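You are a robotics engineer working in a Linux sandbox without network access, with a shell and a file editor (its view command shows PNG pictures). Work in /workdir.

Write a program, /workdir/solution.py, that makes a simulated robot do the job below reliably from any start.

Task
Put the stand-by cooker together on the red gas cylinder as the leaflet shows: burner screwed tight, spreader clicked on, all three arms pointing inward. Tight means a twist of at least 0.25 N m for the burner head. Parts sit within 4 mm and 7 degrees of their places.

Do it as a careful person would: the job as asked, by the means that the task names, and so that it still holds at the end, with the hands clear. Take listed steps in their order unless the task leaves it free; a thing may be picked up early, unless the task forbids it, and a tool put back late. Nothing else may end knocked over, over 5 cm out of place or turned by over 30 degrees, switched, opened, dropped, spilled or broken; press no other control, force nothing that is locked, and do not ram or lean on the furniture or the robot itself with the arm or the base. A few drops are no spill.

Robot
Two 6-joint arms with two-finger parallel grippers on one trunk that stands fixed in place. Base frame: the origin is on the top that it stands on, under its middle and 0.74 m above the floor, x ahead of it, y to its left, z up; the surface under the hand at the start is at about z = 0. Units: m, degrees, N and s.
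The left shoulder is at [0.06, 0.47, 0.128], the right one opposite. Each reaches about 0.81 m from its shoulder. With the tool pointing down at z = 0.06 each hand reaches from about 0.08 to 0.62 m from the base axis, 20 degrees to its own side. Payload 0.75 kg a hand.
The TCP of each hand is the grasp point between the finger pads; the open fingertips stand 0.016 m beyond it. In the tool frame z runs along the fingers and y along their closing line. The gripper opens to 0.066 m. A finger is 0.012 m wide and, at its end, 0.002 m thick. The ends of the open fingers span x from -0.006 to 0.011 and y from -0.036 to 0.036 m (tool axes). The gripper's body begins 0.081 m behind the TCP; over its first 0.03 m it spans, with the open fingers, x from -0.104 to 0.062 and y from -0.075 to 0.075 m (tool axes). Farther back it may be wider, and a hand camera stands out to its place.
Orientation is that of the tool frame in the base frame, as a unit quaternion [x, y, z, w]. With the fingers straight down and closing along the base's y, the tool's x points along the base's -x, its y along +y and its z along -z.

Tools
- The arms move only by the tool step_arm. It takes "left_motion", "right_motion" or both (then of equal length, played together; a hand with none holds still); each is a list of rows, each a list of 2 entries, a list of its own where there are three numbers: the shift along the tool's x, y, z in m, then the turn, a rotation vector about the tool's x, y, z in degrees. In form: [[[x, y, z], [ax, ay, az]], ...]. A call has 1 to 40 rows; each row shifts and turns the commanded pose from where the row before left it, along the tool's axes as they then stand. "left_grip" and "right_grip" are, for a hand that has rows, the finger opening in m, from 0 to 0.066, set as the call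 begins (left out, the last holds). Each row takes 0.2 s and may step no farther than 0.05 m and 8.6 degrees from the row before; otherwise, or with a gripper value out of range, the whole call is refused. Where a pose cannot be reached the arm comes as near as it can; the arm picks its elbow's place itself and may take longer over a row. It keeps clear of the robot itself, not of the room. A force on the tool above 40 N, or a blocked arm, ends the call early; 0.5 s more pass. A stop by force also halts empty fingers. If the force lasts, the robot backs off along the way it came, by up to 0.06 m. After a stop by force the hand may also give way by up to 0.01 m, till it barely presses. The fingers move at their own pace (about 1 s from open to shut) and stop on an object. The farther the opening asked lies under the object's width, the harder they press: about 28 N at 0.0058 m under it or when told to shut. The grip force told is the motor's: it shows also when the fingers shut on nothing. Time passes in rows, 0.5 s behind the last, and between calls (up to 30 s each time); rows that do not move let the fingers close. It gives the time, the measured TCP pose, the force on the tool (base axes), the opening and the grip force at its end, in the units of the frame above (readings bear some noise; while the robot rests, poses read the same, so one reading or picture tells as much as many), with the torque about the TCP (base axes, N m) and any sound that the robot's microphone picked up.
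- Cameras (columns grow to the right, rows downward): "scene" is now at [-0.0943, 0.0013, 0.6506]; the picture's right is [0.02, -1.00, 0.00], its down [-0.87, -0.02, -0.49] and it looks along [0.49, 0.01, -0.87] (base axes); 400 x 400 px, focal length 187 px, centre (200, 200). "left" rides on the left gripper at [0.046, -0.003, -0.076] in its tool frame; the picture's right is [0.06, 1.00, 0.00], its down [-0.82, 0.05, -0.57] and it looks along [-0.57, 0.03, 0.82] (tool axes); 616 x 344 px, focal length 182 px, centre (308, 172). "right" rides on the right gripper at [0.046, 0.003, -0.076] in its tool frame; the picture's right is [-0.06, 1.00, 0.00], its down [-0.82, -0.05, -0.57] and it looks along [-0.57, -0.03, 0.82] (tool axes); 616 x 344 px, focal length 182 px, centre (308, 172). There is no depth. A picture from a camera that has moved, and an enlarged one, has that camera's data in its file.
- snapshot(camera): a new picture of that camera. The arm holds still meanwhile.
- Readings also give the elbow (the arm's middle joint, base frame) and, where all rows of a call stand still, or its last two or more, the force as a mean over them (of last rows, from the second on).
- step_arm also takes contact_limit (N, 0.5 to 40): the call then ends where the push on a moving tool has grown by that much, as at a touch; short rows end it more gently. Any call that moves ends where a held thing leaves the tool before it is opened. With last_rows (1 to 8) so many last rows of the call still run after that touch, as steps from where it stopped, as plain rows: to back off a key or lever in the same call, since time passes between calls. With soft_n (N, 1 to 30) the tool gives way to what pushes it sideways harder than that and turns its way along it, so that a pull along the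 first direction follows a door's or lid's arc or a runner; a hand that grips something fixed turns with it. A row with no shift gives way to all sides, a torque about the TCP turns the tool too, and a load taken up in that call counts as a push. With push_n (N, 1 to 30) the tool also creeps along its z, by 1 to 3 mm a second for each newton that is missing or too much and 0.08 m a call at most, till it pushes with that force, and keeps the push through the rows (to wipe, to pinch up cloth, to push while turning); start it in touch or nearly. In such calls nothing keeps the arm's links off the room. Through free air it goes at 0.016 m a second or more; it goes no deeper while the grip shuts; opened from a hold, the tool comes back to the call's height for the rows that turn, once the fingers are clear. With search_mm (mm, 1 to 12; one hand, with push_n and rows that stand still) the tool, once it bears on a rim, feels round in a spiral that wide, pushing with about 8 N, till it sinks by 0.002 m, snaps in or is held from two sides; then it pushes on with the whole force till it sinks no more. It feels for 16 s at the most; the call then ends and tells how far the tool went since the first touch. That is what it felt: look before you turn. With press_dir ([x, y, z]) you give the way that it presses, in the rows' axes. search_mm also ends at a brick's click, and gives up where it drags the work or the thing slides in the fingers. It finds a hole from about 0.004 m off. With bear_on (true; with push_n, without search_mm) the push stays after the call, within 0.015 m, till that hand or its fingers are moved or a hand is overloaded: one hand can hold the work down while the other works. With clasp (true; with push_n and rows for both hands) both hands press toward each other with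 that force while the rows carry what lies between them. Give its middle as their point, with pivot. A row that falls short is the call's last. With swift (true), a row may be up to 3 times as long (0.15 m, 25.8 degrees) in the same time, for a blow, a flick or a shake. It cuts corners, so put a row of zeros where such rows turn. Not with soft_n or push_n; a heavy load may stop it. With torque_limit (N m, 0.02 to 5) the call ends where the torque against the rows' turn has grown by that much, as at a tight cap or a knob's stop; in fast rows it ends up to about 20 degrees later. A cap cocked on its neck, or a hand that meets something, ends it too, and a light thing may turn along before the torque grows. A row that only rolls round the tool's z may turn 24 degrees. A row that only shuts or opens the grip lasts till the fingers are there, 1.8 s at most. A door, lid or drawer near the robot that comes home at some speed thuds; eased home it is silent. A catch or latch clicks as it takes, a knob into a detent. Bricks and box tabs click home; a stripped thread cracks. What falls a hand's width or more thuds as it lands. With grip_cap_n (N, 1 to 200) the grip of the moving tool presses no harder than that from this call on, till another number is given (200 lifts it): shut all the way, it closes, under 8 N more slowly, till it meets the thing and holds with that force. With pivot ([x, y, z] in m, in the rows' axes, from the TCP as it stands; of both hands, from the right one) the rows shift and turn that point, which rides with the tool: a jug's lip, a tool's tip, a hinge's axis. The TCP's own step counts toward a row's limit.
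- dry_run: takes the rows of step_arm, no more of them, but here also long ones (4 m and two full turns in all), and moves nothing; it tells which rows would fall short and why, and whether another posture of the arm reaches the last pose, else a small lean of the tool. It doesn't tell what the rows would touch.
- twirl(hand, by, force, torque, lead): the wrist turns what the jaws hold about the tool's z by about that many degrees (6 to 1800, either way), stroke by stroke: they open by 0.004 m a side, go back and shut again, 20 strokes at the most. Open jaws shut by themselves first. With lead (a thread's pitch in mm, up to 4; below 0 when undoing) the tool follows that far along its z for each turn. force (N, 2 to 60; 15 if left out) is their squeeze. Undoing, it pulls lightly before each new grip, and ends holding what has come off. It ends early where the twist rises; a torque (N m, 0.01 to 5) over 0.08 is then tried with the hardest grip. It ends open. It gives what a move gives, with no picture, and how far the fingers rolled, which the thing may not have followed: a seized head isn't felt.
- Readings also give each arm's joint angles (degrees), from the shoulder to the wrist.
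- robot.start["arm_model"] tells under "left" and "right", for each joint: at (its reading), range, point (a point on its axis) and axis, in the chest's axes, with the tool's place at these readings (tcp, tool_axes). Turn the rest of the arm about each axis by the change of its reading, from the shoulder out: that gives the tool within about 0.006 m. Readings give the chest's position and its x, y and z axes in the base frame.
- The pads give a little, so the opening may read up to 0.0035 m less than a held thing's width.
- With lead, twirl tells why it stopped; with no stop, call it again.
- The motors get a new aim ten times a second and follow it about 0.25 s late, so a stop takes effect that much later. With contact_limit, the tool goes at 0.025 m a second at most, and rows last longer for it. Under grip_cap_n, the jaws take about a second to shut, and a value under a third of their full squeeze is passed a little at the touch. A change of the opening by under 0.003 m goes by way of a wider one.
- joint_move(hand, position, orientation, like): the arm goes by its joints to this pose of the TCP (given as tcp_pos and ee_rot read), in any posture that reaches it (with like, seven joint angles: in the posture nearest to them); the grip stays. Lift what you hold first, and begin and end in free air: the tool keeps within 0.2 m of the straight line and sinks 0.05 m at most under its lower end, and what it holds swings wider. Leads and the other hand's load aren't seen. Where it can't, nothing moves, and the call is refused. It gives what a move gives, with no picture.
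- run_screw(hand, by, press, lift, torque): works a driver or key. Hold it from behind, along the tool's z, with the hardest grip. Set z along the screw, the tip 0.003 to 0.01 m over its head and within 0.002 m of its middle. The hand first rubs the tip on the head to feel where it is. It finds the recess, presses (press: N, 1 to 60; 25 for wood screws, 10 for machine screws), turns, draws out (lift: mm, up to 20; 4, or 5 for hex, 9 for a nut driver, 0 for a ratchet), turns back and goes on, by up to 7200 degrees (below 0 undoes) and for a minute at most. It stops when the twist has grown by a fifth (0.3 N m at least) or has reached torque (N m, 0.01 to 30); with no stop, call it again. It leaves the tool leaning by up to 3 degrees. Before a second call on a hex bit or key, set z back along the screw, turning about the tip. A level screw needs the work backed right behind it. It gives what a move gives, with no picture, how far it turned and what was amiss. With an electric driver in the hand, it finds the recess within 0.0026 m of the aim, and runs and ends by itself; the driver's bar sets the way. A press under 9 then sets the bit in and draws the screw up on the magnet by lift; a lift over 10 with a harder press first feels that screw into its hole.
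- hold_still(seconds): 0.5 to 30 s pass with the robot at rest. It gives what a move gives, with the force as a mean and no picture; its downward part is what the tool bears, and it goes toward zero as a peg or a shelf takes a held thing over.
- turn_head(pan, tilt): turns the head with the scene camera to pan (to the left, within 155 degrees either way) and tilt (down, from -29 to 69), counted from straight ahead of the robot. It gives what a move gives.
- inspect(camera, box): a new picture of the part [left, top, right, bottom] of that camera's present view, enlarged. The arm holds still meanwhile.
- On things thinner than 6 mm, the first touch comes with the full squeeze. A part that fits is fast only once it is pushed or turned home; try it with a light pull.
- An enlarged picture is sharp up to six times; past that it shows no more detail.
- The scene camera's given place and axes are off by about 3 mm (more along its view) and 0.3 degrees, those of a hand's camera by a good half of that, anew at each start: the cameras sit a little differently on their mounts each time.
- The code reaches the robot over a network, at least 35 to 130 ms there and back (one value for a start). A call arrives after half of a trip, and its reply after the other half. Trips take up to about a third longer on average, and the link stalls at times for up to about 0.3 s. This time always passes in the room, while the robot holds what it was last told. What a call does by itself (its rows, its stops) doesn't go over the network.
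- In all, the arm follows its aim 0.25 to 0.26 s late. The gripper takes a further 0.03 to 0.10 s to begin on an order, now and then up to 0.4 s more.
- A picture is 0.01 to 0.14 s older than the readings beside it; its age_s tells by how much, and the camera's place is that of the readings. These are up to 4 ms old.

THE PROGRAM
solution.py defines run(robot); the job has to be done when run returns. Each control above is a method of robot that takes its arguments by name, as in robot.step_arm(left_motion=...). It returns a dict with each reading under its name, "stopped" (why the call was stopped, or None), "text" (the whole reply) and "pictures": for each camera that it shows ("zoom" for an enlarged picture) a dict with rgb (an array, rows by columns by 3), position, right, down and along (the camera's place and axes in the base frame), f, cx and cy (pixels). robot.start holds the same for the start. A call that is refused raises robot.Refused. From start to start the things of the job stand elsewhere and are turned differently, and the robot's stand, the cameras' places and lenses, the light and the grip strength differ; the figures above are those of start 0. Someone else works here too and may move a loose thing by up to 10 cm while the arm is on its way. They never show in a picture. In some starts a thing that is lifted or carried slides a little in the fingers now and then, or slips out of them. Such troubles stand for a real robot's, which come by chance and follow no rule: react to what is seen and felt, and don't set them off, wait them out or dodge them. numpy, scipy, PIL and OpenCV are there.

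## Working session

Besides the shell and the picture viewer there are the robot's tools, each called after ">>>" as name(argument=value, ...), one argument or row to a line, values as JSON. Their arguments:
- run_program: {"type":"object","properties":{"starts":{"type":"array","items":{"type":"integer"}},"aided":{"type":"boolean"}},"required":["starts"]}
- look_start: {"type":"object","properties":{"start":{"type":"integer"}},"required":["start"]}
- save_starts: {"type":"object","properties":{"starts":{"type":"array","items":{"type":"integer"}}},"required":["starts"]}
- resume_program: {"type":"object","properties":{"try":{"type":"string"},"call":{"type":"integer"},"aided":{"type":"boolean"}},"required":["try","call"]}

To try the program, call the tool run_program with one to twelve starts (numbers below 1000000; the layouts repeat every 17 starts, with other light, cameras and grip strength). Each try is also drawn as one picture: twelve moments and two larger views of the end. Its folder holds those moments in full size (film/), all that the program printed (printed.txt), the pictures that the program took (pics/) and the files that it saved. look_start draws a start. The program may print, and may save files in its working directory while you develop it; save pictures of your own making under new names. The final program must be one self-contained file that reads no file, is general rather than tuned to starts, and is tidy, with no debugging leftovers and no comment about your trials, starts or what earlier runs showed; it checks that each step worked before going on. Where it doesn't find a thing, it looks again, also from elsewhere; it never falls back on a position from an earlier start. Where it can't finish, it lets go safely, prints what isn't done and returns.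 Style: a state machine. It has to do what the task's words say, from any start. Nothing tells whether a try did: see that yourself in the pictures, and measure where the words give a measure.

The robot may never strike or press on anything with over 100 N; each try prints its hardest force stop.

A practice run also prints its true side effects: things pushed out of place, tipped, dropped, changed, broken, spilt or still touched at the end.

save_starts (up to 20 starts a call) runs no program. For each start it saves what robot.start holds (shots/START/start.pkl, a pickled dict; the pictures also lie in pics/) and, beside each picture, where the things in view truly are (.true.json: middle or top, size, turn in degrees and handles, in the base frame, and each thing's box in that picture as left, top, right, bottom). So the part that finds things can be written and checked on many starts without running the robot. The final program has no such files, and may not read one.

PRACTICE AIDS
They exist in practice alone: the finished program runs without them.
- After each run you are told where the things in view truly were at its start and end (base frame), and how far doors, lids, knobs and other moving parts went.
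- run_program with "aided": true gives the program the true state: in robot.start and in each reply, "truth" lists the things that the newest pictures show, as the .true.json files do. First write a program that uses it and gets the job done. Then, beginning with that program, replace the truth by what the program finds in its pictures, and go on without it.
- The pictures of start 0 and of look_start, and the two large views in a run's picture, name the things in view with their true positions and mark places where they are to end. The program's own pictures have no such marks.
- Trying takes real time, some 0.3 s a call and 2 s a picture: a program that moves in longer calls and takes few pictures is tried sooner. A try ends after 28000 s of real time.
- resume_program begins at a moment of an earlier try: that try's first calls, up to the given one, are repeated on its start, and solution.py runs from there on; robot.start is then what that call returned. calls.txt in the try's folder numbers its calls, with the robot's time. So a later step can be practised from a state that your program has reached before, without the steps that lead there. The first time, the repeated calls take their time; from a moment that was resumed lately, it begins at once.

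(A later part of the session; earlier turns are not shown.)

```bash
cd /workdir; cat dev/p5_kin.py dev/p6_hand.py dev/p7_plan.py
```

```text
# ---------------------------------------------------------------------------- arm kinematics

def turns(axis, degrees):
    """Rotation matrices about one axis for an array of angles."""
    c, s = np.cos(np.asarray(degrees) * DEG), np.sin(np.asarray(degrees) * DEG)
    k = 'xyz'.index(axis)
    i, j = (k + 1) % 3, (k + 2) % 3
    R = np.zeros(c.shape + (3, 3))
    R[..., k, k], R[..., i, i], R[..., j, j], R[..., j, i], R[..., i, j] = 1, c, c, s, -s
    return R


def downward(yaw=0.0, lean=0.0):
    """Fingers down, the camera's back toward the heading yaw; a lean swings the fingertips that way."""
    return turn('z', yaw) @ turn('y', 180 - lean)


class Linkage:
    """One arm's six joints (degrees): waist, shoulder, elbow, forearm roll, wrist pitch, wrist roll."""

    def __init__(self, model, chest):
        points = np.array(model['point'])
        self.limits = np.array(model['range'])[[0, 1, 3, 4, 5, 6]]
        self.shoulder = points[1] + chest
        self.side = np.sign(model['axis'][0][2])
        upper = points[3] - points[1]
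        self.upper, self.fore = np.linalg.norm(upper), np.linalg.norm(points[5] - points[3])
        self.tool = np.linalg.norm(model['tcp'] - points[5])
        self.crook = angle(upper, UP) * np.sign(model['at'][1] + 11) - model['at'][1]

    def links(self, q):
        """Elbow, wrist and tool pose for joint angles (or for rows of them)."""
        q = np.moveaxis(np.asarray(q, float), -1, 0)
        waist = turns('z', self.side * q[0])
        elbow = self.shoulder + (waist @ turns('y', q[1] + self.crook))[..., 2] * self.upper
        forearm = waist @ turns('y', q[1] + q[2] - 90)
        wrist = elbow + forearm[..., 0] * self.fore
        T = np.zeros(q[0].shape + (4, 4))
        T[..., :3, :3] = forearm @ turns('x', self.side * q[3]) @ turns('y', q[4]) @ turns('x', self.side * q[5]) @ turns('y', 90)
        T[..., :3, 3], T[..., 3, 3] = wrist + T[..., :3, 2] * self.tool, 1
        return elbow, wrist, T

    def forward(self, q):
        return self.links(q)[2]

    def inverse(self, T):
        """Joint angles (elbow up, wrist bent down) for tool poses; out of reach, the elbow gets under its limit."""
        d = T[..., :3, 3] - T[..., :3, 2] * self.tool - self.shoulder
        out, far = np.hypot(d[..., 0], d[..., 1]), np.linalg.norm(d, axis=-1)
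        cos = (far ** 2 - self.upper ** 2 - self.fore ** 2) / (2 * self.upper * self.fore)
        bend = np.arccos(np.clip(cos, -1, 1))
        waist = np.arctan2(d[..., 1], d[..., 0]) / DEG
        shoulder = (np.arctan2(out, d[..., 2]) - np.arctan2(self.fore * np.sin(bend), self.upper + self.fore * np.cos(bend))) / DEG - self.crook
        elbow = bend / DEG + self.crook
        W = np.swapaxes(turns('z', waist) @ turns('y', shoulder + elbow - 90), -1, -2) @ T[..., :3, :3] @ turns('y', -90)
        return np.stack([self.side * waist, shoulder, elbow - 1000 * np.maximum(cos - 1, 0),
                         self.side * np.arctan2(W[..., 1, 0], -W[..., 2, 0]) / DEG, np.arccos(np.clip(W[..., 0, 0], -1, 1)) / DEG,
                         self.side * np.arctan2(W[..., 0, 1], W[..., 0, 2]) / DEG], -1)


# ---------------------------------------------------------------------------- the hands

class Setback(Exception):
    """A step did not go as it should."""


def zoom_box(pixels, size, margin=6):
    """The part of a picture, of the picture's proportions, that takes in these pixels."""
    low, high = np.clip(pixels.min(0) - margin, 0, size), np.clip(pixels.max(0) + margin, 0, size)
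    span = size * np.clip(((high - low) / size).max(), 1 / 6, 1)
    corner = np.clip((low + high - span) / 2, 0, size - span)
    return [int(round(v)) for v in (*corner, *(corner + span))]


class Hand:
    """One arm with its gripper and camera.  Poses are true ones; joint angles are as they are read."""

    TRIM_DOUBT = np.array([1.5, 1.0, 1.0, 2.5, 2.0, 3.5, 1.0, 1.0, 2.0, 3.0, 3.0, 1.0])
    PARK = np.array([5.0, -37, 102, 0, 114, 5])

    def __init__(self, robot, name):
        self.robot, self.name, self.reply = robot, name, robot.start
        self.linkage = Linkage(robot.start['arm_model'][name], robot.start['chest position'])
        self.aim = self.reading
        self.trim = np.zeros(12)  # joint offsets (degrees), shifts of tool and base (mm)
        self.lags = np.outer([-1, 1], [0.2, 0.5, 0.4, 0.2, 0.25, 0.2])  # aim less reading, going down and up
        self.picture = robot.start['pictures'][name]
        self.mount = self.read_mount = inv(self.reading) @ camera_pose(self.picture)
        self.held = None

    def value(self, key):
        return self.reply[f'{self.name}_{key}']

    @property
    def reading(self):
        return pose(self.value('tcp_pos'), Rotation.from_quat(self.value('ee_rot')).as_rotvec())

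    @property
    def joints(self):
        return self.linkage.inverse(self.reading)

    @property
    def pose(self):
        return self.pose_at(self.joints)

    def pose_at(self, q, trim=None):
        trim = self.trim if trim is None else trim
        return pose(trim[9:] * MM) @ self.linkage.forward(q + trim[:6]) @ pose(trim[6:9] * MM)

    def balls_at(self, q, balls):
        """Where the forearm and some balls that ride on the tool are, for rows of joint angles."""
        elbow, wrist, T = self.linkage.links(q + self.trim[:6])
        forearm = wrist[..., None, :] + np.linspace(0.12, 1, 7)[:, None] * (elbow - wrist)[..., None, :]
        centres = np.concatenate([balls[:, :3] @ np.swapaxes(T[..., :3, :3], -1, -2) + T[..., None, :3, 3], forearm], -2)
        radii = np.broadcast_to(np.r_[balls[:, 3], np.full(7, 0.036)][:, None], centres.shape[:-1] + (1,))
        return np.concatenate([centres, radii], -1)

    def joints_for(self, T):
        return self.linkage.inverse(pose(-self.trim[9:] * MM) @ T @ pose(-self.trim[6:9] * MM)) - self.trim[:6]

    # ---- seeing

    def view(self, points=None):
        """A new picture, enlarged round the points if some are given."""
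        if points is None:
            picture = self.picture = self.robot.snapshot(camera=self.name)['pictures'][self.name]
        else:
            whole = View(self.picture, Body(None, self.pose), self.mount)
            picture = self.robot.inspect(camera=self.name, box=zoom_box(whole.project(points), whole.size))['pictures']['zoom']
        q = self.linkage.inverse(camera_pose(picture) @ inv(self.read_mount))
        view = View(picture, Body(make_fingers(self.value('width')), self.pose_at(q)), self.mount)
        view.joints = q
        return view

    def find_mount(self, pictures):
        """Finds from the open fingers' edges how the camera sits on the hand."""
        fingers = Body(make_fingers(self.value('width')), np.eye(4), (2, 0.1))
        fit([(View(picture, Body(None, np.eye(4)), self.read_mount), fingers) for picture in pictures], spreads=(3, 2, 1.5, 1, 0.5, 0.3))
        self.mount = inv(fingers.T) @ self.read_mount

    def learn(self, fixes, centre):
        """Fits the trim to (joint angles, true pose) pairs, got by looking at a point; gives the worst miss there."""
        def misses(trim):
            errors = [self.pose_at(q, trim) @ inv(T) for q, T in fixes]
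            return np.array([np.r_[(apply(E, centre) - centre) / MM, rotvec(E) / DEG / 0.3] for E in errors])

        self.trim = least_squares(lambda trim: np.r_[trim / self.TRIM_DOUBT, misses(trim).ravel()], self.trim).x
        return np.abs(misses(self.trim)).max()

    # ---- moving

    def call(self, control, **arguments):
        self.reply = getattr(self.robot, control)(**arguments)
        return self.reply

    def play(self, aims, grip=None, **options):
        """Commands these poses, a row each; tells why the arm stopped early, if it did."""
        if grip is not None:
            options[f'{self.name}_grip'] = grip
        for first in range(0, len(aims), 40):
            rows = []
            for T in aims[first:first + 40]:
                D = inv(self.aim) @ T
                rows.append([D[:3, 3].tolist(), (rotvec(D) / DEG).tolist()])
                self.aim = T
            stopped = self.call('step_arm', **{f'{self.name}_motion': rows}, **options)['stopped']
            if stopped or 'push_n' in options:
                self.aim = self.reading
                return stopped
        return None

    def aims_along(self, route, stride):
        """Commanded poses, evenly paced and easing in and out, along joint waypoints."""
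        route = np.array([self.linkage.inverse(self.aim), *route])
        fine = np.vstack([route[:1], *(np.linspace(a, b, 41)[1:] for a, b in zip(route, route[1:]))])
        tools = self.linkage.forward(fine)
        turned = Rotation.from_matrix(np.swapaxes(tools[:-1, :3, :3], 1, 2) @ tools[1:, :3, :3]).magnitude() / DEG
        shifted = np.linalg.norm(np.diff(tools[:, :3, 3], axis=0), axis=1)
        effort = np.r_[0, np.cumsum(np.maximum(shifted / stride, turned / 7.5) + 1e-9)]
        count = int(np.ceil(effort[-1])) + 1
        paces = np.cumsum(np.r_[0.5, np.ones(count - 2), 0.5]) * effort[-1] / (count - 1)
        return self.linkage.forward(np.array([np.interp(paces, effort, column) for column in fine.T]).T)

    def follow(self, route, stride=0.035, grip=None):
        stopped = self.play(self.aims_along(route, stride), grip)
        if stopped:
            raise Setback(f'the {self.name} hand was stopped: {stopped}')

    def line(self, T, stride=0.012):
        """Moves the tool straight to a pose."""
        start = self.pose_at(self.linkage.inverse(self.aim))
        self.follow([self.joints_for(between(start, T, s)) for s in np.linspace(0, 1, 7)[1:]], stride)

    def step(self, T, rows=2, **options):
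        """A short move that leads each joint by the lag that its friction was last seen to cause."""
        before, goal = self.joints, self.joints_for(T)
        way = np.where(np.abs(goal - before) < 0.06, 0, np.sign(goal - before))
        lead = np.choose(way.astype(int) + 1, [self.lags[0], self.lags.mean(0), self.lags[1]])
        start, end = self.aim, self.linkage.forward(goal + lead)
        rows = max(rows, int(max(np.array(gap(start, end)) / (0.008, 4))) + 1)
        stopped = self.play([between(start, end, (k + 1) / rows) for k in range(rows)] + [end], **options)
        after = self.joints
        for j in np.nonzero(way * (not stopped))[0]:
            side, moved = int(way[j] > 0), (after[j] - before[j]) * way[j] > 0.05
            change = goal[j] - after[j] if moved else way[j] * np.clip(abs(goal[j] - after[j]), 0.06, 0.2)
            self.lags[side, j] = np.clip(self.lags[side, j] + 0.8 * change, -1.8, 1.8)
        return stopped

    def settle(self, T, within=0.7 * MM, point=(0, 0, 0), tries=6):
        """Brings a point of the tool to where it is at pose T; gives the miss that remains."""
        for _ in range(tries):
            self.step(T)
            miss = np.linalg.norm(apply(self.pose, point) - apply(T, point))
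            if miss < within:
                break
        return miss

    def rest(self, rows=3, **options):
        return self.play([self.aim] * rows, **options)

    def grip(self, width):
        self.rest(1, grip=width)
        return self.value('width')

    def resync(self):
        """Sets the commanded pose outright, as it isn't known exactly after a touch."""
        self.call('joint_move', hand=self.name, position=self.aim[:3, 3].tolist(),
                  orientation=Rotation.from_matrix(self.aim[:3, :3]).as_quat().tolist(), like=list(self.value('joint angles')))

# ---------------------------------------------------------------------------- finding a way

class Room:
    """What a hand has to keep clear of: bodies, and a floor that stands for all low things."""

    FAR = 0.05

    def __init__(self, bodies, floor=0.045):
        self.floor = floor
        self.blocks = [(body.world @ T, half, r) for body in bodies for T, half, r in body.shape.blocks]

    def clearance(self, balls):
        """The least distance to anything, for each set of balls."""
        flat = balls.reshape(-1, 4)
        least = np.minimum(flat[:, 2] - self.floor, self.FAR + flat[:, 3])
        x, y = np.ascontiguousarray(flat[:, :2].T)
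        for T, half, r in self.blocks:
            reach = np.abs(T[:2, :3]) @ (half + [r, r, 0]) + self.FAR + 0.036
            near = np.nonzero((np.abs(x - T[0, 3]) < reach[0]) & (np.abs(y - T[1, 3]) < reach[1]))[0]
            a, b, c = (np.abs(apply(inv(T), flat[near, :3])) - half).T
            side = np.hypot(np.maximum(a, 0), np.maximum(b, 0)) + np.minimum(np.maximum(a, b), 0) - r
            distance = np.hypot(np.maximum(side, 0), np.maximum(c, 0)) + np.minimum(np.maximum(side, c), 0)
            least[near] = np.minimum(least[near], distance)
        return (least - flat[:, 3]).reshape(balls.shape[:-1]).min(-1)


def strain(q):
    """How ill a posture suits fine work: 0 for a good one, infinite past the joints' limits."""
    shoulder, elbow, roll, pitch, spin = (q[..., j] for j in range(1, 6))
    excess = [(65 - elbow) / 18, (pitch - 112) / 8, (35 - pitch) / 10, (np.abs(roll) - 65) / 25, (np.abs(spin) - 150) / 15]
    allowed = ((elbow > 20) & (elbow < 150) & (shoulder > -75) & (shoulder < 85) & (pitch > 12) & (pitch < 123)
               & (np.abs(roll) < 125) & (np.abs(spin) < 171))
    return np.where(allowed, (np.maximum(excess, 0) ** 2).sum(0), np.inf)


def find_route(start, goal, clearance, margin=0.02):
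    """Joint waypoints from start to goal that keep a margin, or as much of it as the ends allow."""
    weights = np.array([8, 8, 6, 3, 3, 1.5]) * MM  # about how far a degree moves the hand

    def length(a, b):
        return np.linalg.norm((a - b) * weights, axis=-1)

    ends = clearance(np.array([start, goal]))

    def free(a, b):
        q = np.linspace(a, b, int(length(a, b) / 0.015) + 2)
        needed = np.minimum(np.minimum(ends[0] + 0.15 * length(q, start), ends[1] + 0.15 * length(q, goal)) - 3 * MM, margin)
        return (clearance(q) >= needed).all()

    if free(start, goal):
        return [goal]
    dice = np.random.default_rng(0)
    for spread in (0.5, 1.0, 1.5, 2.0):
        shares = np.clip(dice.uniform(-0.3, 1.3, (160, 1)), 0, 1)
        vias = start + shares * (goal - start) + spread * (dice.normal(size=(160, 6)) * [8, 10, 12, 8, 12, 10] - [0, 14, 0, 0, 0, 0])
        vias = vias[np.isfinite(strain(vias))]
        vias = vias[clearance(vias) > margin]
        firsts = [v for v in vias[np.argsort(length(vias, start))[:40]] if free(start, v)]
        lasts = [v for v in vias[np.argsort(length(vias, goal))[:40]] if free(v, goal)]
        pairs = sorted(itertools.product(firsts, lasts), key=lambda p: length(start, p[0]) + length(*p) + length(p[1], goal))
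        for a, b in pairs[:60]:
            if free(a, b):
                return [a, b, goal]
    raise Setback('no free way was found')


def looking(point, distance, yaw, lean):
    """A tool pose whose camera has a point at this distance, in the clear beyond the fingertips."""
    return pose(point) @ downward(yaw, lean) @ shift(0.24 * distance - 0.046, 0, 0.076 - distance)
```

```bash
cd /workdir; cat dev/x0.py dev/x1.py dev/x2.py dev/x4.py
```

```text
import pickle, sys
np.set_printoptions(precision=2, suppress=True, linewidth=160)
LOG = None
def log(*a):
    global LOG
    if LOG is None: LOG = open('log.txt', 'w')
    print(*a, file=LOG, flush=True)
def v6(T): return np.r_[T[:3, 3] / MM, rotvec(T) / DEG]
def truths(r, name): return [t for t in r['truth'] if t['name'] == name]
def brief(h):
    r = h.reply
    t = r['text']; extra = [l for l in t.split('\n') if not any(l.startswith(k) for k in ('t:', 'left_', 'right_', 'chest', 'head pan', 'left joints', 'right joints'))]
    return f"t={r['t']} p={h.pose[:3,3]/MM} F={h.value('ft_force')} M={h.value('moment')} w={h.value('width')} g={h.value('gripper_force')} {r['stopped'] or ''} {extra}"
NV = [0]
def show(view, bodies, name=''):
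    im = cv2.resize(view.rgb, None, fx=1.5, fy=1.5, interpolation=cv2.INTER_CUBIC)
    for i, b in enumerate(bodies):
        rows = view.outline(b, [*bodies, view.carrier])
        for p in view.marks(b.world, rows)[0]:
            q = p * 1.5 - 0.5
            if np.abs(q).max() < 1e4: cv2.circle(im, (int(q[0] * 16), int(q[1] * 16)), 14, [(0, 255, 0), (0, 255, 255), (255, 0, 255), (255, 255, 0)][i % 4], -1, cv2.LINE_AA, 4)
    NV[0] += 1
    cv2.imwrite(f'v{NV[0]:03d}_{name}.jpg', im[..., ::-1], [cv2.IMWRITE_JPEG_QUALITY, 88])
def corners(body): return apply(body.world, body.shape.triangles.reshape(-1, 3))
def calibrate(h, cyl):
    c = cyl.T[:3, 3] + [0, 0, 0.14]
    az = heading(c - h.linkage.shoulder)
    fixes, pics = [], [h.picture]
    views = []
    for roll, lean, back, z in ((0, 25, 0.07, 0.28), (70, 10, 0.06, 0.27), (-70, 10, 0.06, 0.27), (0, 55, 0.12, 0.22)):
        T = pose([c[0] - back * np.cos(az * DEG), c[1] - back * np.sin(az * DEG), z]) @ downward(az, lean) @ turn('z', roll)
        h.follow([h.joints_for(T)]); h.rest(4)
        views.append(h.view()); pics.append(h.picture)
    h.find_mount(pics); log('mount', v6(h.mount @ inv(h.read_mount)))
    for v in views:
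        v.mount = h.mount; v.carrier.expect(h.pose_at(v.joints), (10, 4))
        s = orient(v, cyl, [v.carrier]); fixes.append((v.joints, v.carrier.T)); m = h.learn(fixes, c)
        log('calib', round(s, 2), round(m, 2), h.trim)
DATA = []
def local(h, bodies, focus, spreads=(4, 2, 1, 0.5, 0.3), name='', whole=True, others=(), trust=0.15):
    h.rest(4)
    views = ([h.view()] if whole else []) + [h.view(f) for f in focus]
    for b in bodies:
        if getattr(b, 'held', False): b.parent = views[-1].carrier
    fit([(v, b) for v in views for b in bodies], [views[0].carrier, *others], spreads, trust)
    for b in bodies: log('  fit', name, v6(b.T), 'moved', v6(inv(b.prior) @ b.T), [np.round(v.match(b, [*bodies, v.carrier]), 2).tolist() for v in views])
    for v in views: show(v, bodies, name)
    DATA.append((h.name, name, h.value('width'), [(dict(rgb=cv2.imencode('.png', v.rgb)[1], f=v.f, cx=v.centre[0], cy=v.centre[1]), v.joints, v.carrier.T, v.mount) for v in views], [(getattr(b, 'kind', ''), getattr(b, 'held', False), b.world) for b in bodies]))
    pickle.dump(DATA, open('data.pkl', 'wb'))
    return [views[-1].match(b, [*bodies, views[-1].carrier])[0] for b in bodies]
def descend(h, T, n, point=(0, 0, 0), **kw):
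    A = h.pose; d = apply(A, point)[2] - apply(T, point)[2]
    for k in range(n):
        G = shift(z=d * (1 - (k + 1) / n)) @ T
        q0 = h.joints; st = h.step(G, **kw); log('   step', (apply(h.pose, point) - apply(G, point)) / MM, h.value('ft_force'), 'want', h.joints_for(G) - q0, 'got', h.joints - q0, 'lag', h.linkage.inverse(h.aim) - h.joints, (st or '')[:60])
        if st: return st
def truth_now(robot, name, cams=('scene', 'left', 'right')):
    for c in cams:
        t = truths(robot.snapshot(camera=c), name)
        if t: return t
    return truths(robot.start, name)
def pick(h, kind, shape, where, grasp, opening, doubt, lift, back=0.06):
    for attempt in range(3):
        b = Body(shape, where(), doubt); b.kind = kind
        G = b.T @ grasp
        if attempt == 0: h.follow([h.joints_for(pose([*G[:2, 3], 0.25]) @ downward(heading(G[:3, 3] - h.linkage.shoulder), 15))], grip=opening)
        h.follow([h.joints_for(G @ shift(z=-back))], grip=opening)
        if local(h, [b], [corners(b)], name=kind)[0] < 0.3: continue
        G = b.T @ grasp
        h.line(G @ shift(z=-0.025)); b.expect(b.T, doubt)
        if local(h, [b], [corners(b)], name=kind + '_near', whole=False, spreads=(2, 1, .5, .3))[0] < 0.3: continue
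        G = b.T @ grasp
        [h.step(G @ shift(z=-d)) for d in (0.016, 0.008, 0)]; b.expect(b.T, doubt)
        if local(h, [b], [corners(b)], name=kind + '_at', whole=False, spreads=(2, 1, .5, .3))[0] < 0.3: continue
        h.grip(0); log('shut', brief(h))
        b.expect(inv(h.pose) @ b.T, (2, 1.5)); b.held = True; b.parent = Body(None, h.pose)
        local(h, [b], [corners(b)], name=kind + '_gripped', whole=False, spreads=(2, 1, .5, .3))
        h.line(shift(z=lift) @ h.pose_at(h.linkage.inverse(h.aim)), 0.012); b.parent = Body(None, h.pose); b.expect(b.T, (2, 1.5))
        local(h, [b], [corners(b)], name=kind + '_lifted', whole=False, spreads=(2, 1, .5, .3)); log(brief(h))
        return b
    raise Setback('pick')
def run(robot):
    L, R = Hand(robot, 'left'), Hand(robot, 'right')
    R.follow([R.PARK]); L.follow([L.PARK]); robot.turn_head(pan=8, tilt=55)
    def cylinder():
        t = truth_now(robot, 'small gas cylinder')[0]
        return shift(*t['centre'][:2]) @ turn('z', t['yaw'] + 90)
    def where(name):
        t = truth_now(robot, name)[0]; return shift(*t['centre'][:2], t['foot_top_z'][0])
    cyl = Body(make_cylinder(), cylinder()); cyl.kind = 'cyl'
    calibrate(L, cyl)
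    h = L
    azc = heading(cyl.T[:3, 3] - h.linkage.shoulder)
    def azof(name): return heading(where(name)[:3, 3] - h.linkage.shoulder)
    flat = ((5, 5, 2), (0.4, 0.4, 0))
    az = azof('wind shield')
    sh = pick(h, 'shield', make_shield(), lambda: where('wind shield') @ turn('z', az), shift(-0.055, 0, 0.036) @ downward(90), 0.024, flat, 0.05)
    h.line(shift(z=0.16) @ h.pose, 0.03)
    part = sh
    place = lambda z: cyl.T @ shift(z=z) @ turn('z', azc - heading(cyl.T[:3, 0])) @ inv(part.T)
    h.follow([h.joints_for(place(0.235))]); sh.parent = Body(None, h.pose)
    cyl.expect(cylinder(), (2, 0.5))
    local(h, [sh, cyl], [apply(cyl.T, [[0.02, 0.02, 0.16], [-0.02, -0.02, 0.235]])], name='over')
    descend(h, place(0.184), 5, sh.T[:3, 3])
    local(h, [sh, cyl], [apply(cyl.T, [[0.02, 0.02, 0.17], [-0.02, -0.02, 0.19]])], name='hover', spreads=(1, .5, .3))
    log('settle', h.settle(place(0.182), 0.5 * MM, sh.T[:3, 3]) / MM)
    descend(h, place(0.172), 4, sh.T[:3, 3]); sh.expect(sh.T, (2, 2))
    local(h, [sh, cyl], [apply(cyl.T, [[0.02, 0.02, 0.17], [-0.02, -0.02, 0.19]])], name='in', spreads=(2, 1, .5, .3))
    descend(h, place(0.159), 4, sh.T[:3, 3])
    h.grip(0.02); log(brief(h))
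    h.line(shift(z=0.05) @ h.pose)
    sh = Body(sh.shape, shift(z=0.158), (1, 0.5), cyl); sh.kind = 'shield'
    local(h, [sh, cyl], [apply(cyl.T, [[0.02, 0.02, 0.16], [-0.02, -0.02, 0.19]])], name='done')
    log(truth_now(robot, 'wind shield')); sh.expect(sh.T)
    az = azof('burner head')
    part = hd = pick(h, 'head', make_head(), lambda: where('burner head') @ turn('z', az), shift(0, 0, 0.053) @ downward(0), 0.066, flat, 0.05)
    h.line(shift(z=0.16) @ h.pose, 0.03)
    h.follow([h.joints_for(place(0.23))]); hd.parent = Body(None, h.pose)
    cyl.expect(cylinder(), (2, 0.5))
    local(h, [hd, cyl, sh], [apply(cyl.T, [[0.02, 0.02, 0.16], [-0.02, -0.02, 0.19]])], name='over')
    descend(h, place(0.183), 6, hd.T[:3, 3])
    local(h, [hd, cyl, sh], [], name='hover', spreads=(1, .5, .3))
    log('settle', h.settle(place(0.181), 0.5 * MM, hd.T[:3, 3]) / MM)
    foot = lambda: apply(inv(cyl.T) @ h.pose, part.T[:3, 3]) / MM
    descend(h, place(0.166), 5, hd.T[:3, 3]); log('foot', foot(), truth_now(robot, 'burner head'))
    if foot()[2] > 172: h.rest(10, push_n=8, search_mm=4); log('search', brief(h), 'foot', foot())
    h.grip(0.066)
    level = 0.167
    def roll(to, step=20, **kw):
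        q = h.linkage.inverse(h.aim); n = int(np.ceil(abs(to - q[5]) / step))
        return h.play([h.aim @ turn('z', h.linkage.side * (to - q[5]) * (k + 1) / n) for k in range(n)], **kw)
    side = h.linkage.side
    def state():
        s = robot.snapshot(camera='left'); return [(t['centre'], t['yaw']) for n in ('burner head', 'small gas cylinder', 'wind shield') for t in truths(s, n)]
    for k in range(9):
        roll(-150 * side)
        hd = Body(hd.shape, shift(z=level), ((0.5, 0.5, 2), 0.2), cyl); hd.kind = 'head'; cyl.expect(cyl.T, (2, 0.3))
        local(h, [cyl, sh, hd], [], name='twirl', spreads=(2, 1, .5))
        G = pose(apply(hd.world, [0, 0, 0]) * [1, 1, 0] + [0, 0, level + 0.05]) @ downward(heading(-h.pose[:3, 0]))
        log('settle', h.settle(G, 0.8 * MM) / MM)
        h.grip(0); log('shut', brief(h)); q0 = h.joints[5]
        for to in (-90, -30, 30, 90, 150):
            st = roll(to * side, 15, torque_limit=0.2); log('roll', round((h.joints[5] - q0) * side, 1), brief(h)[:330])
            if st: break
        level -= 0.0015 * (h.joints[5] - q0) * side / 360
        log(state(), level)
        if st:
            for j in range(14):
                h.play([h.aim @ turn('z', 2)] + [h.aim @ turn('z', 2)] * 3); log('tight', round((h.joints[5] - q0) * side, 2), round((h.linkage.inverse(h.aim)[5] - q0) * side, 2), brief(h)[:200], state() if j % 2 else '')
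            break
        h.grip(0.066)
    h.aim = h.reading; h.grip(0.066); h.line(shift(z=0.04) @ h.pose); h.view()
    az = azof('flame spreader')
    part = sp = pick(h, 'spreader', make_spreader(), lambda: where('flame spreader') @ turn('z', az), shift(0, 0, 0.0185) @ downward(0), 0.06, flat, 0.05)
    h.line(shift(z=0.18) @ h.pose, 0.03)
    h.follow([h.joints_for(place(0.26))]); sp.parent = Body(None, h.pose)
    hd = Body(hd.shape, shift(z=0.160), ((0.3, 0.3, 2), 0.2), cyl); hd.kind = 'head'; cyl.expect(cylinder(), (2, 0.5))
    local(h, [sp, cyl, sh, hd], [corners(hd)], name='over')
    descend(h, place(0.227), 6, sp.T[:3, 3])
    local(h, [sp, cyl, sh, hd], [corners(hd)], name='hover', spreads=(1, .5, .3))
    log('settle', h.settle(place(0.226), 0.5 * MM, sp.T[:3, 3]) / MM)
    descend(h, place(0.215), 4, sp.T[:3, 3]); log('foot', foot())
    for f in (10, 14, 18, 22):
        h.rest(6, push_n=f); log('push', f, brief(h), 'foot', foot())
    h.grip(0.06); h.line(shift(z=0.04) @ h.pose); h.view()
    log(truth_now(robot, 'flame spreader'))
    h.follow([h.PARK])
    h = R
    cyl.expect(cylinder()); calibrate(R, cyl)
    arms = sorted(truths(robot.start, 'pot support arm'), key=lambda t: t['centre'][0])
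    def armpose(t): return shift(*t['centre'][:2], 0.015) @ turn('z', t['yaw'] + 180) @ shift(-0.0185)
    for t, k, grasp in ((arms[0], 0, shift(z=0.075) @ downward(-90, 40)), (arms[1], 2, shift(z=0.068) @ downward(0, 0))):
        part = pick(h, 'arm', make_arm(), lambda: armpose(t), grasp, 0.028, ((3, 3, 2), (1.5, 1.5, 3)), 0.055, back=0.075)
        socket = lambda z: cyl.T @ turn('z', 120 * k) @ shift(0.075, 0, z) @ turn('z', 180)
        place = lambda z: socket(z) @ inv(part.T)
        h.line(shift(z=0.12) @ h.pose, 0.03)
        h.follow([h.joints_for(shift(0, -0.08) @ place(0.19)), h.joints_for(place(0.18))]); part.parent = Body(None, h.pose); cyl.expect(cylinder(), (2, 0.5))
        focus = lambda: [apply(socket(0.158), [[0.02, 0.02, -0.02], [-0.02, -0.02, 0.04], [0.02, -0.02, 0], [-0.02, 0.02, 0]])]
        local(h, [part, cyl, sh], focus(), name='over')
        descend(h, place(0.162), 4, part.T[:3, 3]); part.expect(part.T, (1, 1))
        local(h, [part, cyl, sh], focus(), name='hover', spreads=(1, .5, .3))
        foot = lambda: v6(inv(socket(0.158)) @ h.pose @ part.T)
        log('settle', h.settle(place(0.161), 0.4 * MM, part.T[:3, 3]) / MM, foot())
        descend(h, place(0.155), 3, part.T[:3, 3]); part.expect(part.T, (2, 2))
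        local(h, [part, cyl, sh], focus(), name='touch', spreads=(2, 1, .5, .3)); log(foot())
        if foot()[2] > -2:
            h.rest(10, push_n=8, search_mm=3, press_dir=(inv(h.aim)[:3, :3] @ -UP).tolist()); log('search', brief(h), 'foot', foot())
        else: descend(h, place(0.128), 7, part.T[:3, 3], contact_limit=12)
        part.expect(part.T, (2, 2)); local(h, [part, cyl, sh], focus(), name='pushed', spreads=(3, 2, 1, .5, .3)); log(foot())
        log(truths(robot.snapshot(camera='right'), 'pot support arm'), cylinder()[:3, 3])
        h.grip(0.028); h.line(h.pose @ shift(z=-0.06)); h.view()
        log(truths(robot.snapshot(camera='right'), 'pot support arm'))
        h.follow([h.joints_for(pose([0.2, -0.15, 0.3]) @ downward(60, 30))])
def run(robot):
    L, R = Hand(robot, 'left'), Hand(robot, 'right')
    R.follow([R.PARK]); L.follow([L.PARK]); robot.turn_head(pan=8, tilt=55)
    def cylinder():
        t = truth_now(robot, 'small gas cylinder')[0]
        return shift(*t['centre'][:2]) @ turn('z', t['yaw'] + 90)
    cyl = Body(make_cylinder(), cylinder()); cyl.kind = 'cyl'
    h = R; calibrate(h, cyl); lags = h.lags.copy()
    arms = sorted(truths(robot.start, 'pot support arm'), key=lambda t: t['centre'][0])
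    def armpose(t): return shift(*t['centre'][:2], 0.015) @ turn('z', t['yaw'] + 180) @ shift(-0.0185)
    for t, k, grasp, back in ((arms[0], 0, shift(z=0.075) @ downward(-90, 40), 0.07), (arms[1], 2, shift(z=0.068) @ downward(0, 0), 0.075)):
        part = pick(h, 'arm', make_arm(), lambda: armpose(t), grasp, 0.028, ((3, 3, 2), (1.5, 1.5, 3)), 0.055, back=back)
        socket = lambda z: cyl.T @ turn('z', 120 * k) @ shift(0.075, 0, z) @ turn('z', 180)
        place = lambda z, o=(0, 0): socket(z) @ shift(o[0] * MM, o[1] * MM) @ inv(part.T)
        h.line(shift(z=0.12) @ h.pose, 0.03)
        h.follow([h.joints_for(shift(0, -0.06) @ place(0.19)), h.joints_for(place(0.18))]); part.parent = Body(None, h.pose); cyl.expect(cylinder(), (2, 0.5))
        focus = lambda: [apply(socket(0.158), [[0.02, 0.02, -0.02], [-0.02, -0.02, 0.04], [0.02, -0.02, 0], [-0.02, 0.02, 0]])]
        foot = lambda: v6(inv(socket(0.158)) @ h.pose @ part.T)
        for o in ((0, 0), (2, 0), (0, -2), (-2, 2), (0, 0)):
            log('=== offset', o); h.lags = lags.copy(); part.parent = Body(None, h.pose); part.expect(part.T, (2, 2)); cyl.expect(cyl.T, (2, 0.5))
            local(h, [part, cyl], focus(), name='over')
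            descend(h, place(0.162, o), 4, part.T[:3, 3]); part.expect(part.T, (1, 1))
            local(h, [part, cyl], focus(), name='hover', spreads=(1, .5, .3), whole=False)
            log('settle', h.settle(place(0.161, o), 0.4 * MM, part.T[:3, 3]) / MM, foot())
            descend(h, place(0.155, o), 3, part.T[:3, 3]); part.expect(part.T, (2, 2))
            local(h, [part, cyl], focus(), name='touch', spreads=(2, 1, .5, .3), whole=False); log('touch', foot())
            if foot()[2] > -2:
                h.rest(10, push_n=8, search_mm=4, press_dir=(inv(h.aim)[:3, :3] @ -UP).tolist()); log('search', brief(h), 'foot', foot())
            else: descend(h, place(0.128), 7, part.T[:3, 3], contact_limit=12)
            part.expect(part.T, (2, 2)); local(h, [part, cyl], focus(), name='pushed', spreads=(3, 2, 1, .5, .3)); log('end', foot())
            log([(t['centre'], t['yaw'], t['tilt']) for n in ('pot support arm', 'small gas cylinder') for t in truths(robot.snapshot(camera='right'), n)])
            h.line(shift(z=0.182 - apply(h.pose, part.T[:3, 3])[2]) @ h.pose, 0.006); h.resync()
        descend(h, place(0.162), 4, part.T[:3, 3]); h.settle(place(0.161), 0.4 * MM, part.T[:3, 3])
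        h.rest(10, push_n=8, search_mm=4, press_dir=(inv(h.aim)[:3, :3] @ -UP).tolist()); log('search', brief(h), 'foot', foot())
        h.grip(0.028); h.line(h.pose @ shift(z=-0.07)); h.view(); h.resync()
        log(truths(robot.snapshot(camera='right'), 'pot support arm'))
        h.follow([h.joints_for(pose([0.2, -0.15, 0.3]) @ downward(60, 30))])
def run(robot):
    L, R = Hand(robot, 'left'), Hand(robot, 'right')
    R.follow([R.PARK]); L.follow([L.PARK]); robot.turn_head(pan=8, tilt=55)
    S = robot.snapshot(camera='scene')
    def tr(name): return truths(S, name) or truths(robot.start, name)
    t = tr('small gas cylinder')[0]; cyl = Body(make_cylinder(), shift(*t['centre'][:2]) @ turn('z', t['yaw'] + 90))
    t = tr('arm holder')[0]; ho = Body(make_holder(), shift(*t['centre'][:2]) @ turn('z', t['yaw'] + 180) @ shift(-0.014))
    arms = [Body(make_arm(), shift(0, 0.055 * k, 0.015), parent=ho) for k in (-1, 0, 1)]
    def rp(name, shape): t = tr(name)[0]; return Body(shape, shift(*t['centre'][:2], t['foot_top_z'][0]))
    hd, sp, sh = rp('burner head', make_head()), rp('flame spreader', make_spreader()), rp('wind shield', make_shield())
    t = tr('stand-by cooker leaflet')[0]; lf = Body(make_leaflet(), shift(*t['centre'][:2]) @ turn('z', t['yaw'] + 90) @ shift(-0.0965))
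    pole = Body(Shape().block(0, 700, r=45), np.eye(4))
    room = Room([cyl, ho, *arms, hd, sp, sh, lf, pole]); balls = hand_balls(0.066)
    out = []
    for h, jobs in ((R, [('cyl', cyl, (0, 0, 0.14), 0.19, 9), ('holder', ho, (0.015, 0, 0.085), 0.17, 12)]), (L, [('cyl', cyl, (0, 0, 0.14), 0.19, 8), ('head', hd, (0, 0, 0.035), 0.14, 6), ('spreader', sp, (0, 0, 0.006), 0.14, 4)])):
        clear = lambda q: room.clearance(h.balls_at(q, balls))
        for name, body, p, dist, count in jobs:
            P = apply(body.T, p)
            opts = [(y, l) for y in range(0, 360, 15) for l in (0, 20, 35, 50, 65)]
            Ts = np.array([looking(P, dist, *o) for o in opts]); Q = h.joints_for(Ts)
            good = np.nonzero(np.isfinite(strain(Q)) & (clear(Q) > 0.015) & (Q[:, 2] > 30))[0]
            dirs = np.array([unit(apply(T, [0.046, 0, -0.076]) - P) for T in Ts])
            chosen = [good[np.argmin(strain(Q[good]))]]
            while len(chosen) < min(count, len(good)):
                chosen.append(good[np.argmax([min(np.linalg.norm(dirs[i] - dirs[j]) for j in chosen) for i in good])])
            while chosen:
                i = min(chosen, key=lambda i: np.abs(Q[i] - h.joints).sum()); chosen.remove(i)
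                try: route = find_route(h.joints, Q[i], clear)
                except Setback: log('no route', opts[i]); continue
                h.follow(route); h.rest(4); log(name, opts[i], len(route))
                for v in (h.view(), h.view(apply(body.T, body.shape.corners if name != 'holder' else [[0.05, 0.06, 0.135], [0.05, -0.06, 0.135], [-0.01, 0.06, 0.135], [-0.01, -0.06, 0.135], [0, 0.06, 0.04], [0, -0.06, 0.04]]) if name != 'cyl' else apply(body.T, [[0.085 * np.cos(a), 0.085 * np.sin(a), z] for a in (0, 2.1, 4.2) for z in (0.13, 0.17)]))):
                    out.append((h.name, name, dict(rgb=cv2.imencode('.png', v.rgb)[1], f=v.f, cx=v.centre[0], cy=v.centre[1]), v.joints, h.read_mount, body.T))
        h.follow(find_route(h.joints, h.PARK, clear))
    pickle.dump((out, S['truth'], robot.start['arm_model']), open('data.pkl', 'wb'))
```

```bash
cd /workdir; cat dev/t_tune.py dev/all.py dev/util.py dev/t_reach.py dev/build.sh; cat shots/0/pics/*scene*.true.json | head -120
```

```text
from all import *
class FakeRobot:
    def __init__(s,n): s.start=start(n)
out,TR,AM=pickle.load(open('/workdir/runs/016_start7/data.pkl','rb'))
R0=FakeRobot(7); H={h:Hand(R0,h) for h in('left','right')}
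def mk(rec,carrier=None):
    hn,name,p,q,mount,T=rec; h=H[hn]
    p=dict(p,rgb=cv2.imdecode(p['rgb'],1))
    v=View(p,carrier or Body(make_fingers(0.066),h.pose_at(q),(10,4)),h.mount); v.joints=q; v.p=p; return v
def setup():
    for hn,h in H.items():
        recs=[r for r in out if r[0]==hn and r[1]=='cyl']
        h.find_mount([mk(r).p for r in recs[::2]]); cyl=Body(make_cylinder(),recs[0][5]); fixes=[]
        for r in recs[::2]:
            v=mk(r); s=orient(v,cyl,[v.carrier]); fixes.append((v.joints,v.carrier.T)); m=h.learn(fixes,cyl.T[:3,3]+[0,0,.14])
        print(hn,s,m,h.trim)
def pairs(name):
    recs=[r for r in out if r[1]==name]; P=[]
    for a,b in zip(recs[::2],recs[1::2]):
        v=mk(a); P.append((v,mk(b,v.carrier)))
    return P,recs[0][5]
def tune2(P,bodies,remake,keys,sweeps=3,delta=0.4,refit=None):
    for it in range(sweeps):
        remake(D)
        for vs in P: fit([(v,b) for v in vs for b in bodies],[vs[0].carrier],(1,.5,.3))
        if refit: refit()
        def sc(D):
            remake(D); t=0
            for vs in P:
                v=vs[-1]
                for b in bodies:
                    rows=v.outline(b,[*bodies,v.carrier])
                    if len(rows)<5: continue
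                    px,nr,dp=v.marks(b.world,rows); o,c=v.edges_near(px,nr,rows[:,6:9],4.); wt=rows[:,9]*v.holds(px)
                    t+=((c*np.exp(-.5*(o/np.hypot(.8,.3*MM*v.f/dp)[:,None])**2)).max(1)@wt)/(wt.sum()+20)
            return t/len(P)/len(bodies)
        s0=sc(D)
        for k in keys:
            d=delta; a,c=sc({**D,k:D[k]-d}),sc({**D,k:D[k]+d}); den=a+c-2*s0
            x=np.clip((a-c)/(2*den),-2,2) if den<0 else 2*np.sign(c-a)
            s1=sc({**D,k:D[k]+x*d})
            if s1>s0: D[k]+=x*d; s0=s1
        print(round(s0,4),{k:round(float(D[k]),2) for k in keys},flush=True)
    remake(D)
if __name__=='__main__':
    setup(); pickle.dump({k:(h.trim,h.mount) for k,h in H.items()},open('/tmp/h7.pkl','wb'))
    P,T=pairs('holder'); ho=Body(make_holder(),T); arms=[Body(make_arm(),shift(0,0.055*k,0.0155),parent=ho) for k in(-1,0,1)]
    for vs in P:
        vs[0].carrier.expect(vs[0].carrier.T,(5,1)); fit([(v,b) for v in vs for b in arms],[vs[0].carrier,ho],(5,4,3,2,1,.5)); print(v6(inv(vs[0].carrier.prior)@vs[0].carrier.T) if 0 else '',end='')
    sheet([draw(vs[1],[ho,*arms],[vs[0].carrier],k=1.5,crop=False) for vs in (P[0],P[6],P[4],P[9])],width=1900)
import sys; sys.path.insert(0,'/workdir/dev')
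from util import *
from util import grid as gridpic
import glob as _g
for _f in sorted(_g.glob('/workdir/dev/p[0-9]*_*.py')): exec(compile(open(_f).read(),_f,'exec'))
def readpose(r, h):
    T = np.eye(4); T[:3, :3] = Rotation.from_quat(r[h + '_ee_rot']).as_matrix(); T[:3, 3] = r[h + '_tcp_pos']; return T
def start(n): return pickle.load(open(f'/workdir/shots/{n}/start.pkl','rb'))
def tune(make,D,keys,S,sweeps=4,delta=0.5,others=lambda v:(),spreads=(1,.5)):
    for it in range(sweeps):
        for v,b,w in S: b.shape=make(D,b)
        for v,b,w in S: fit([(v,b)],others(v),spreads=spreads)
        def sc(D):
            t=0;n=0
            for v,b,w in S:
                b.shape=make(D,b); rows=v.outline(b,others(v)); px,nr,dp=v.marks(b.world,rows)
                o,c=v.edges_near(px,nr,rows[:,6:9],4.)
                wt=rows[:,9]*v.holds(px)
                t+=w*((c*np.exp(-.5*(o/np.hypot(.8,.3*MM*v.f/dp)[:,None])**2)).max(1)@wt)/wt.sum(); n+=w
            return t/n
        s0=sc(D)
        for k in keys:
            d=delta
            a,c=sc({**D,k:D[k]-d}),sc({**D,k:D[k]+d})
            den=a+c-2*s0
            x=np.clip((a-c)/(2*den),-2,2) if den<0 else 2*np.sign(c-a)
            s1=sc({**D,k:D[k]+x*d})
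            if s1>s0: D[k]+=x*d; s0=s1
        print(round(s0,4),{k:round(float(D[k]),2) for k in keys},flush=True)
    for v,b,w in S: b.shape=make(D,b)
import json, numpy as np, cv2, glob, pickle
from PIL import Image
np.set_printoptions(precision=4, suppress=True, linewidth=170)
def load(path):
    path = path[:-4] if path.endswith('.png') else path
    d = json.load(open(path + '.json'))
    p = {k: (np.array(v, float) if isinstance(v, list) else v) for k, v in d.items()}
    p['rgb'] = np.array(Image.open(path + '.png').convert('RGB'))
    return p
def grid(path, box, k, out='/tmp/g.png', step=10):
    im = np.array(Image.open(path).convert('RGB'))
    x0, y0, x1, y1 = box
    c = cv2.resize(im[y0:y1, x0:x1], None, fx=k, fy=k, interpolation=cv2.INTER_CUBIC)
    c = np.clip((c / 255.) ** 0.75 * 255, 0, 255).astype(np.uint8)
    for x in range(x0 - x0 % step + step, x1, step):
        cv2.line(c, ((x - x0) * k, 0), ((x - x0) * k, 6), (0, 255, 255), 1)
        if x % (2 * step) == 0: cv2.putText(c, str(x), ((x - x0) * k - 10, 18), 0, 0.35, (0, 255, 255))
    for y in range(y0 - y0 % step + step, y1, step):
        cv2.line(c, (0, (y - y0) * k), (6, (y - y0) * k), (0, 255, 255), 1)
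        if y % (2 * step) == 0: cv2.putText(c, str(y), (8, (y - y0) * k + 4), 0, 0.35, (0, 255, 255))
    if out: Image.fromarray(c).save(out)
    return c
def draw(view, bodies, others=(), k=2, crop=True, pad=25, size=None):
    im = view.rgb
    pts = []
    for i, b in enumerate(bodies):
        rows = view.outline(b, list(others) + list(bodies))
        pts.append(view.marks(b.world, rows)[0])
    allp = np.vstack(pts); allp = allp[view.holds(allp, 0)]
    x0, y0, x1, y1 = 0, 0, im.shape[1], im.shape[0]
    if crop and len(allp):
        x0, y0 = np.maximum(allp.min(0) - pad, 0).astype(int); x1, y1 = np.minimum(allp.max(0) + pad, view.size).astype(int)
    if size: k = min(size[0] / (x1 - x0), size[1] / (y1 - y0))
    c = cv2.resize(im[y0:y1, x0:x1], (int((x1 - x0) * k), int((y1 - y0) * k)), interpolation=cv2.INTER_CUBIC)
    c = np.clip((c / 255.) ** 0.8 * 255, 0, 255).astype(np.uint8)
    for i, P in enumerate(pts):
        for p in P:
            q = (p - [x0, y0]) * k - 0.5
            if np.abs(q).max() < 1e4: cv2.circle(c, (int(q[0] * 16), int(q[1] * 16)), 14, [(0, 255, 0), (0, 255, 255), (255, 0, 255), (255, 255, 0)][i % 4], -1, cv2.LINE_AA, 4)
    return c
def sheet(ims, out='/tmp/g.png', width=1600):
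    rows = [[]]
    for im in ims:
        if rows[-1] and sum(i.shape[1] + 4 for i in rows[-1]) + im.shape[1] > width: rows.append([])
        rows[-1].append(im)
    H = sum(max(i.shape[0] for i in r) + 4 for r in rows); Wd = max(sum(i.shape[1] + 4 for i in r) for r in rows)
    W = np.zeros((H, Wd, 3), np.uint8); y = 0
    for r in rows:
        x = 0
        for im in r: W[y:y + im.shape[0], x:x + im.shape[1]] = im; x += im.shape[1] + 4
        y += max(i.shape[0] for i in r) + 4
    Image.fromarray(W).save(out)
def label(im, s):
    im = np.ascontiguousarray(im)
    cv2.putText(im, s, (3, 13), 0, 0.42, (0, 0, 0), 3); cv2.putText(im, s, (3, 13), 0, 0.42, (255, 255, 0), 1); return im
from all import *
def truth(n):
    T={}
    for f in _g.glob(f'/workdir/shots/{n}/pics/*.true.json'):
        for t in json.load(open(f))['things']:
            T.setdefault(t['name'],{})[tuple(np.round(t['centre'][:2],2))]=t
    return {k:list(v.values()) for k,v in T.items()}
import glob as _g
def ok(q): return (q[...,2]>25)&(q[...,4]<123)&(q[...,4]>15)&(abs(q[...,5])<171)&(abs(q[...,3])<110)
if __name__=='__main__':
  for n in range(17):
    s=start(n); T=truth(n); K={h:Linkage(s['arm_model'][h],s['chest position']) for h in('left','right')}
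    c=T['small gas cylinder'][0]; C=shift(*c['centre'][:2])@turn('z',c['yaw']+90)
    ho=T['arm holder'][0]; H=shift(*ho['centre'][:2],0.015)@turn('z',ho['yaw']+180)@shift(-0.014)
    out=[]
    for k in range(3):
        S=C@turn('z',120*k)@shift(0.075,0,0.16)@turn('z',180); o=[]
        for h in K:
            for name,yaw,leans in(('F',0,range(0,46,5)),('B',180,range(10,61,5)),('E',-90,range(35,61,5)),('W',90,range(35,61,5))):
                best=None
                for l in leans:
                    G=shift(z=0.068)@downward(yaw,l)
                    q=K[h].inverse(S@G); qp=K[h].inverse(np.array([H@shift(0,d)@G for d in(-.055,0,.055)]))
                    if ok(q) and (best is None or best[1]<55 and q[2]>best[1]): best=(l,q[2],ok(qp).sum())
                if best and (h=='right' or name=='F'): o.append(f'{h[0]}{name}{best[0]}:{best[1]:.0f}{"*"*best[2]}')
        out.append(' '.join(o).ljust(52))
    print(f'{n:2d}','|'.join(out))
#!/bin/bash
cd /workdir; cat dev/p[0-9]*_*.py "$@" > solution.py; python3 -c "import ast;ast.parse(open('solution.py').read())"
{"time_s": 0.0, "things": [{"name": "small gas cylinder", "centre": [0.315, 0.045, 0.089], "size": [0.177, 0.177, 0.178], "yaw": -86.0, "tilt": 0, "foot_top_z": [0.0, 0.178], "box": [166, 145, 215, 205]}, {"name": "wind shield", "centre": [0.12, 0.14, 0.017], "size": [0.112, 0.112, 0.033], "yaw": 137.0, "tilt": 0, "foot_top_z": [0.0, 0.033], "box": [144, 216, 178, 249]}, {"name": "pot support arm", "centre": [0.213, -0.154, 0.073], "size": [0.047, 0.008, 0.115], "yaw": -86.0, "tilt": 1, "foot_top_z": [0.015, 0.131], "box": [243, 194, 259, 208]}, {"name": "pot support arm", "centre": [0.268, -0.151, 0.073], "size": [0.047, 0.008, 0.115], "yaw": -86.0, "tilt": 1, "foot_top_z": [0.015, 0.131], "box": [241, 180, 255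, 194]}, {"name": "pot support arm", "centre": [0.323, -0.147, 0.073], "size": [0.047, 0.008, 0.115], "yaw": -86.0, "tilt": 1, "foot_top_z": [0.015, 0.131], "box": [238, 167, 252, 180]}, {"name": "burner head", "centre": [0.489, 0.112, 0.032], "size": [0.052, 0.051, 0.063], "yaw": -152.0, "tilt": 0, "foot_top_z": [0.0, 0.063], "box": [171, 143, 184, 158]}, {"name": "flame spreader", "centre": [0.387, 0.247, 0.014], "size": [0.044, 0.043, 0.012], "yaw": 72.0, "tilt": 0, "foot_top_z": [0.008, 0.02], "box": [139, 167, 150, 176]}, {"name": "arm holder", "centre": [0.268, -0.155, 0.026], "size": [0.09, 0.17, 0.052], "yaw": -86.0, "tilt": 0, "foot_top_z": [0.0, 0.052], "box": [228, 179, 259, 220]}, {"name": "fresh quail egg", "centre": [0.3, -0.305, 0.023], "size": [0.034, 0.027, 0.027], "yaw": 139.0, "tilt": 90, "foot_top_z": [0.006, 0.04], "box": [278, 187, 285, 194]}, {"name": "fresh quail egg", "centre": [0.25, -0.305, 0.023], "size": [0.034, 0.027, 0.027], "yaw": 127.0, "tilt": 90, "foot_top_z": [0.006, 0.04], "box": [280, 198, 288, 206]}, {"name": "burner board", "centre": [0.427, 0.225, 0.011], "size": [0.08, 0.14, 0.022], "yaw": -84.0, "tilt": 0, "foot_top_z": [0.0, 0.022], "box": [141, 153, 161, 180]}, {"name": "fresh quail egg", "centre": [0.3, -0.355, 0.023], "size": [0.034, 0.027, 0.027], "yaw": -177.0, "tilt": 90, "foot_top_z": [0.006, 0.04], "box": [291, 187, 299, 194]}, {"name": "fresh quail egg", "centre": [0.25, -0.355, 0.023], "size": [0.034, 0.027, 0.027], "yaw": 49.0, "tilt": 90, "foot_top_z": [0.006, 0.04], "box": [293, 198, 302, 206]}, {"name": "pulp egg holder", "centre": [0.275, -0.355, 0.007], "size": [0.15, 0.1, 0.014], "yaw": -90.0, "tilt": 0, "foot_top_z": [0.0, 0.014], "box": [272, 188, 316, 211]}, {"name": "fresh quail egg", "centre": [0.3, -0.405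, 0.023], "size": [0.034, 0.027, 0.027], "yaw": -147.0, "tilt": 90, "foot_top_z": [0.006, 0.04], "box": [303, 187, 312, 195]}, {"name": "upper egg tier", "centre": [0.445, -0.345, 0.01], "size": [0.156, 0.154, 0.02], "yaw": -90.0, "tilt": 0, "foot_top_z": [0.0, 0.02], "box": [264, 152, 301, 180]}]}
```

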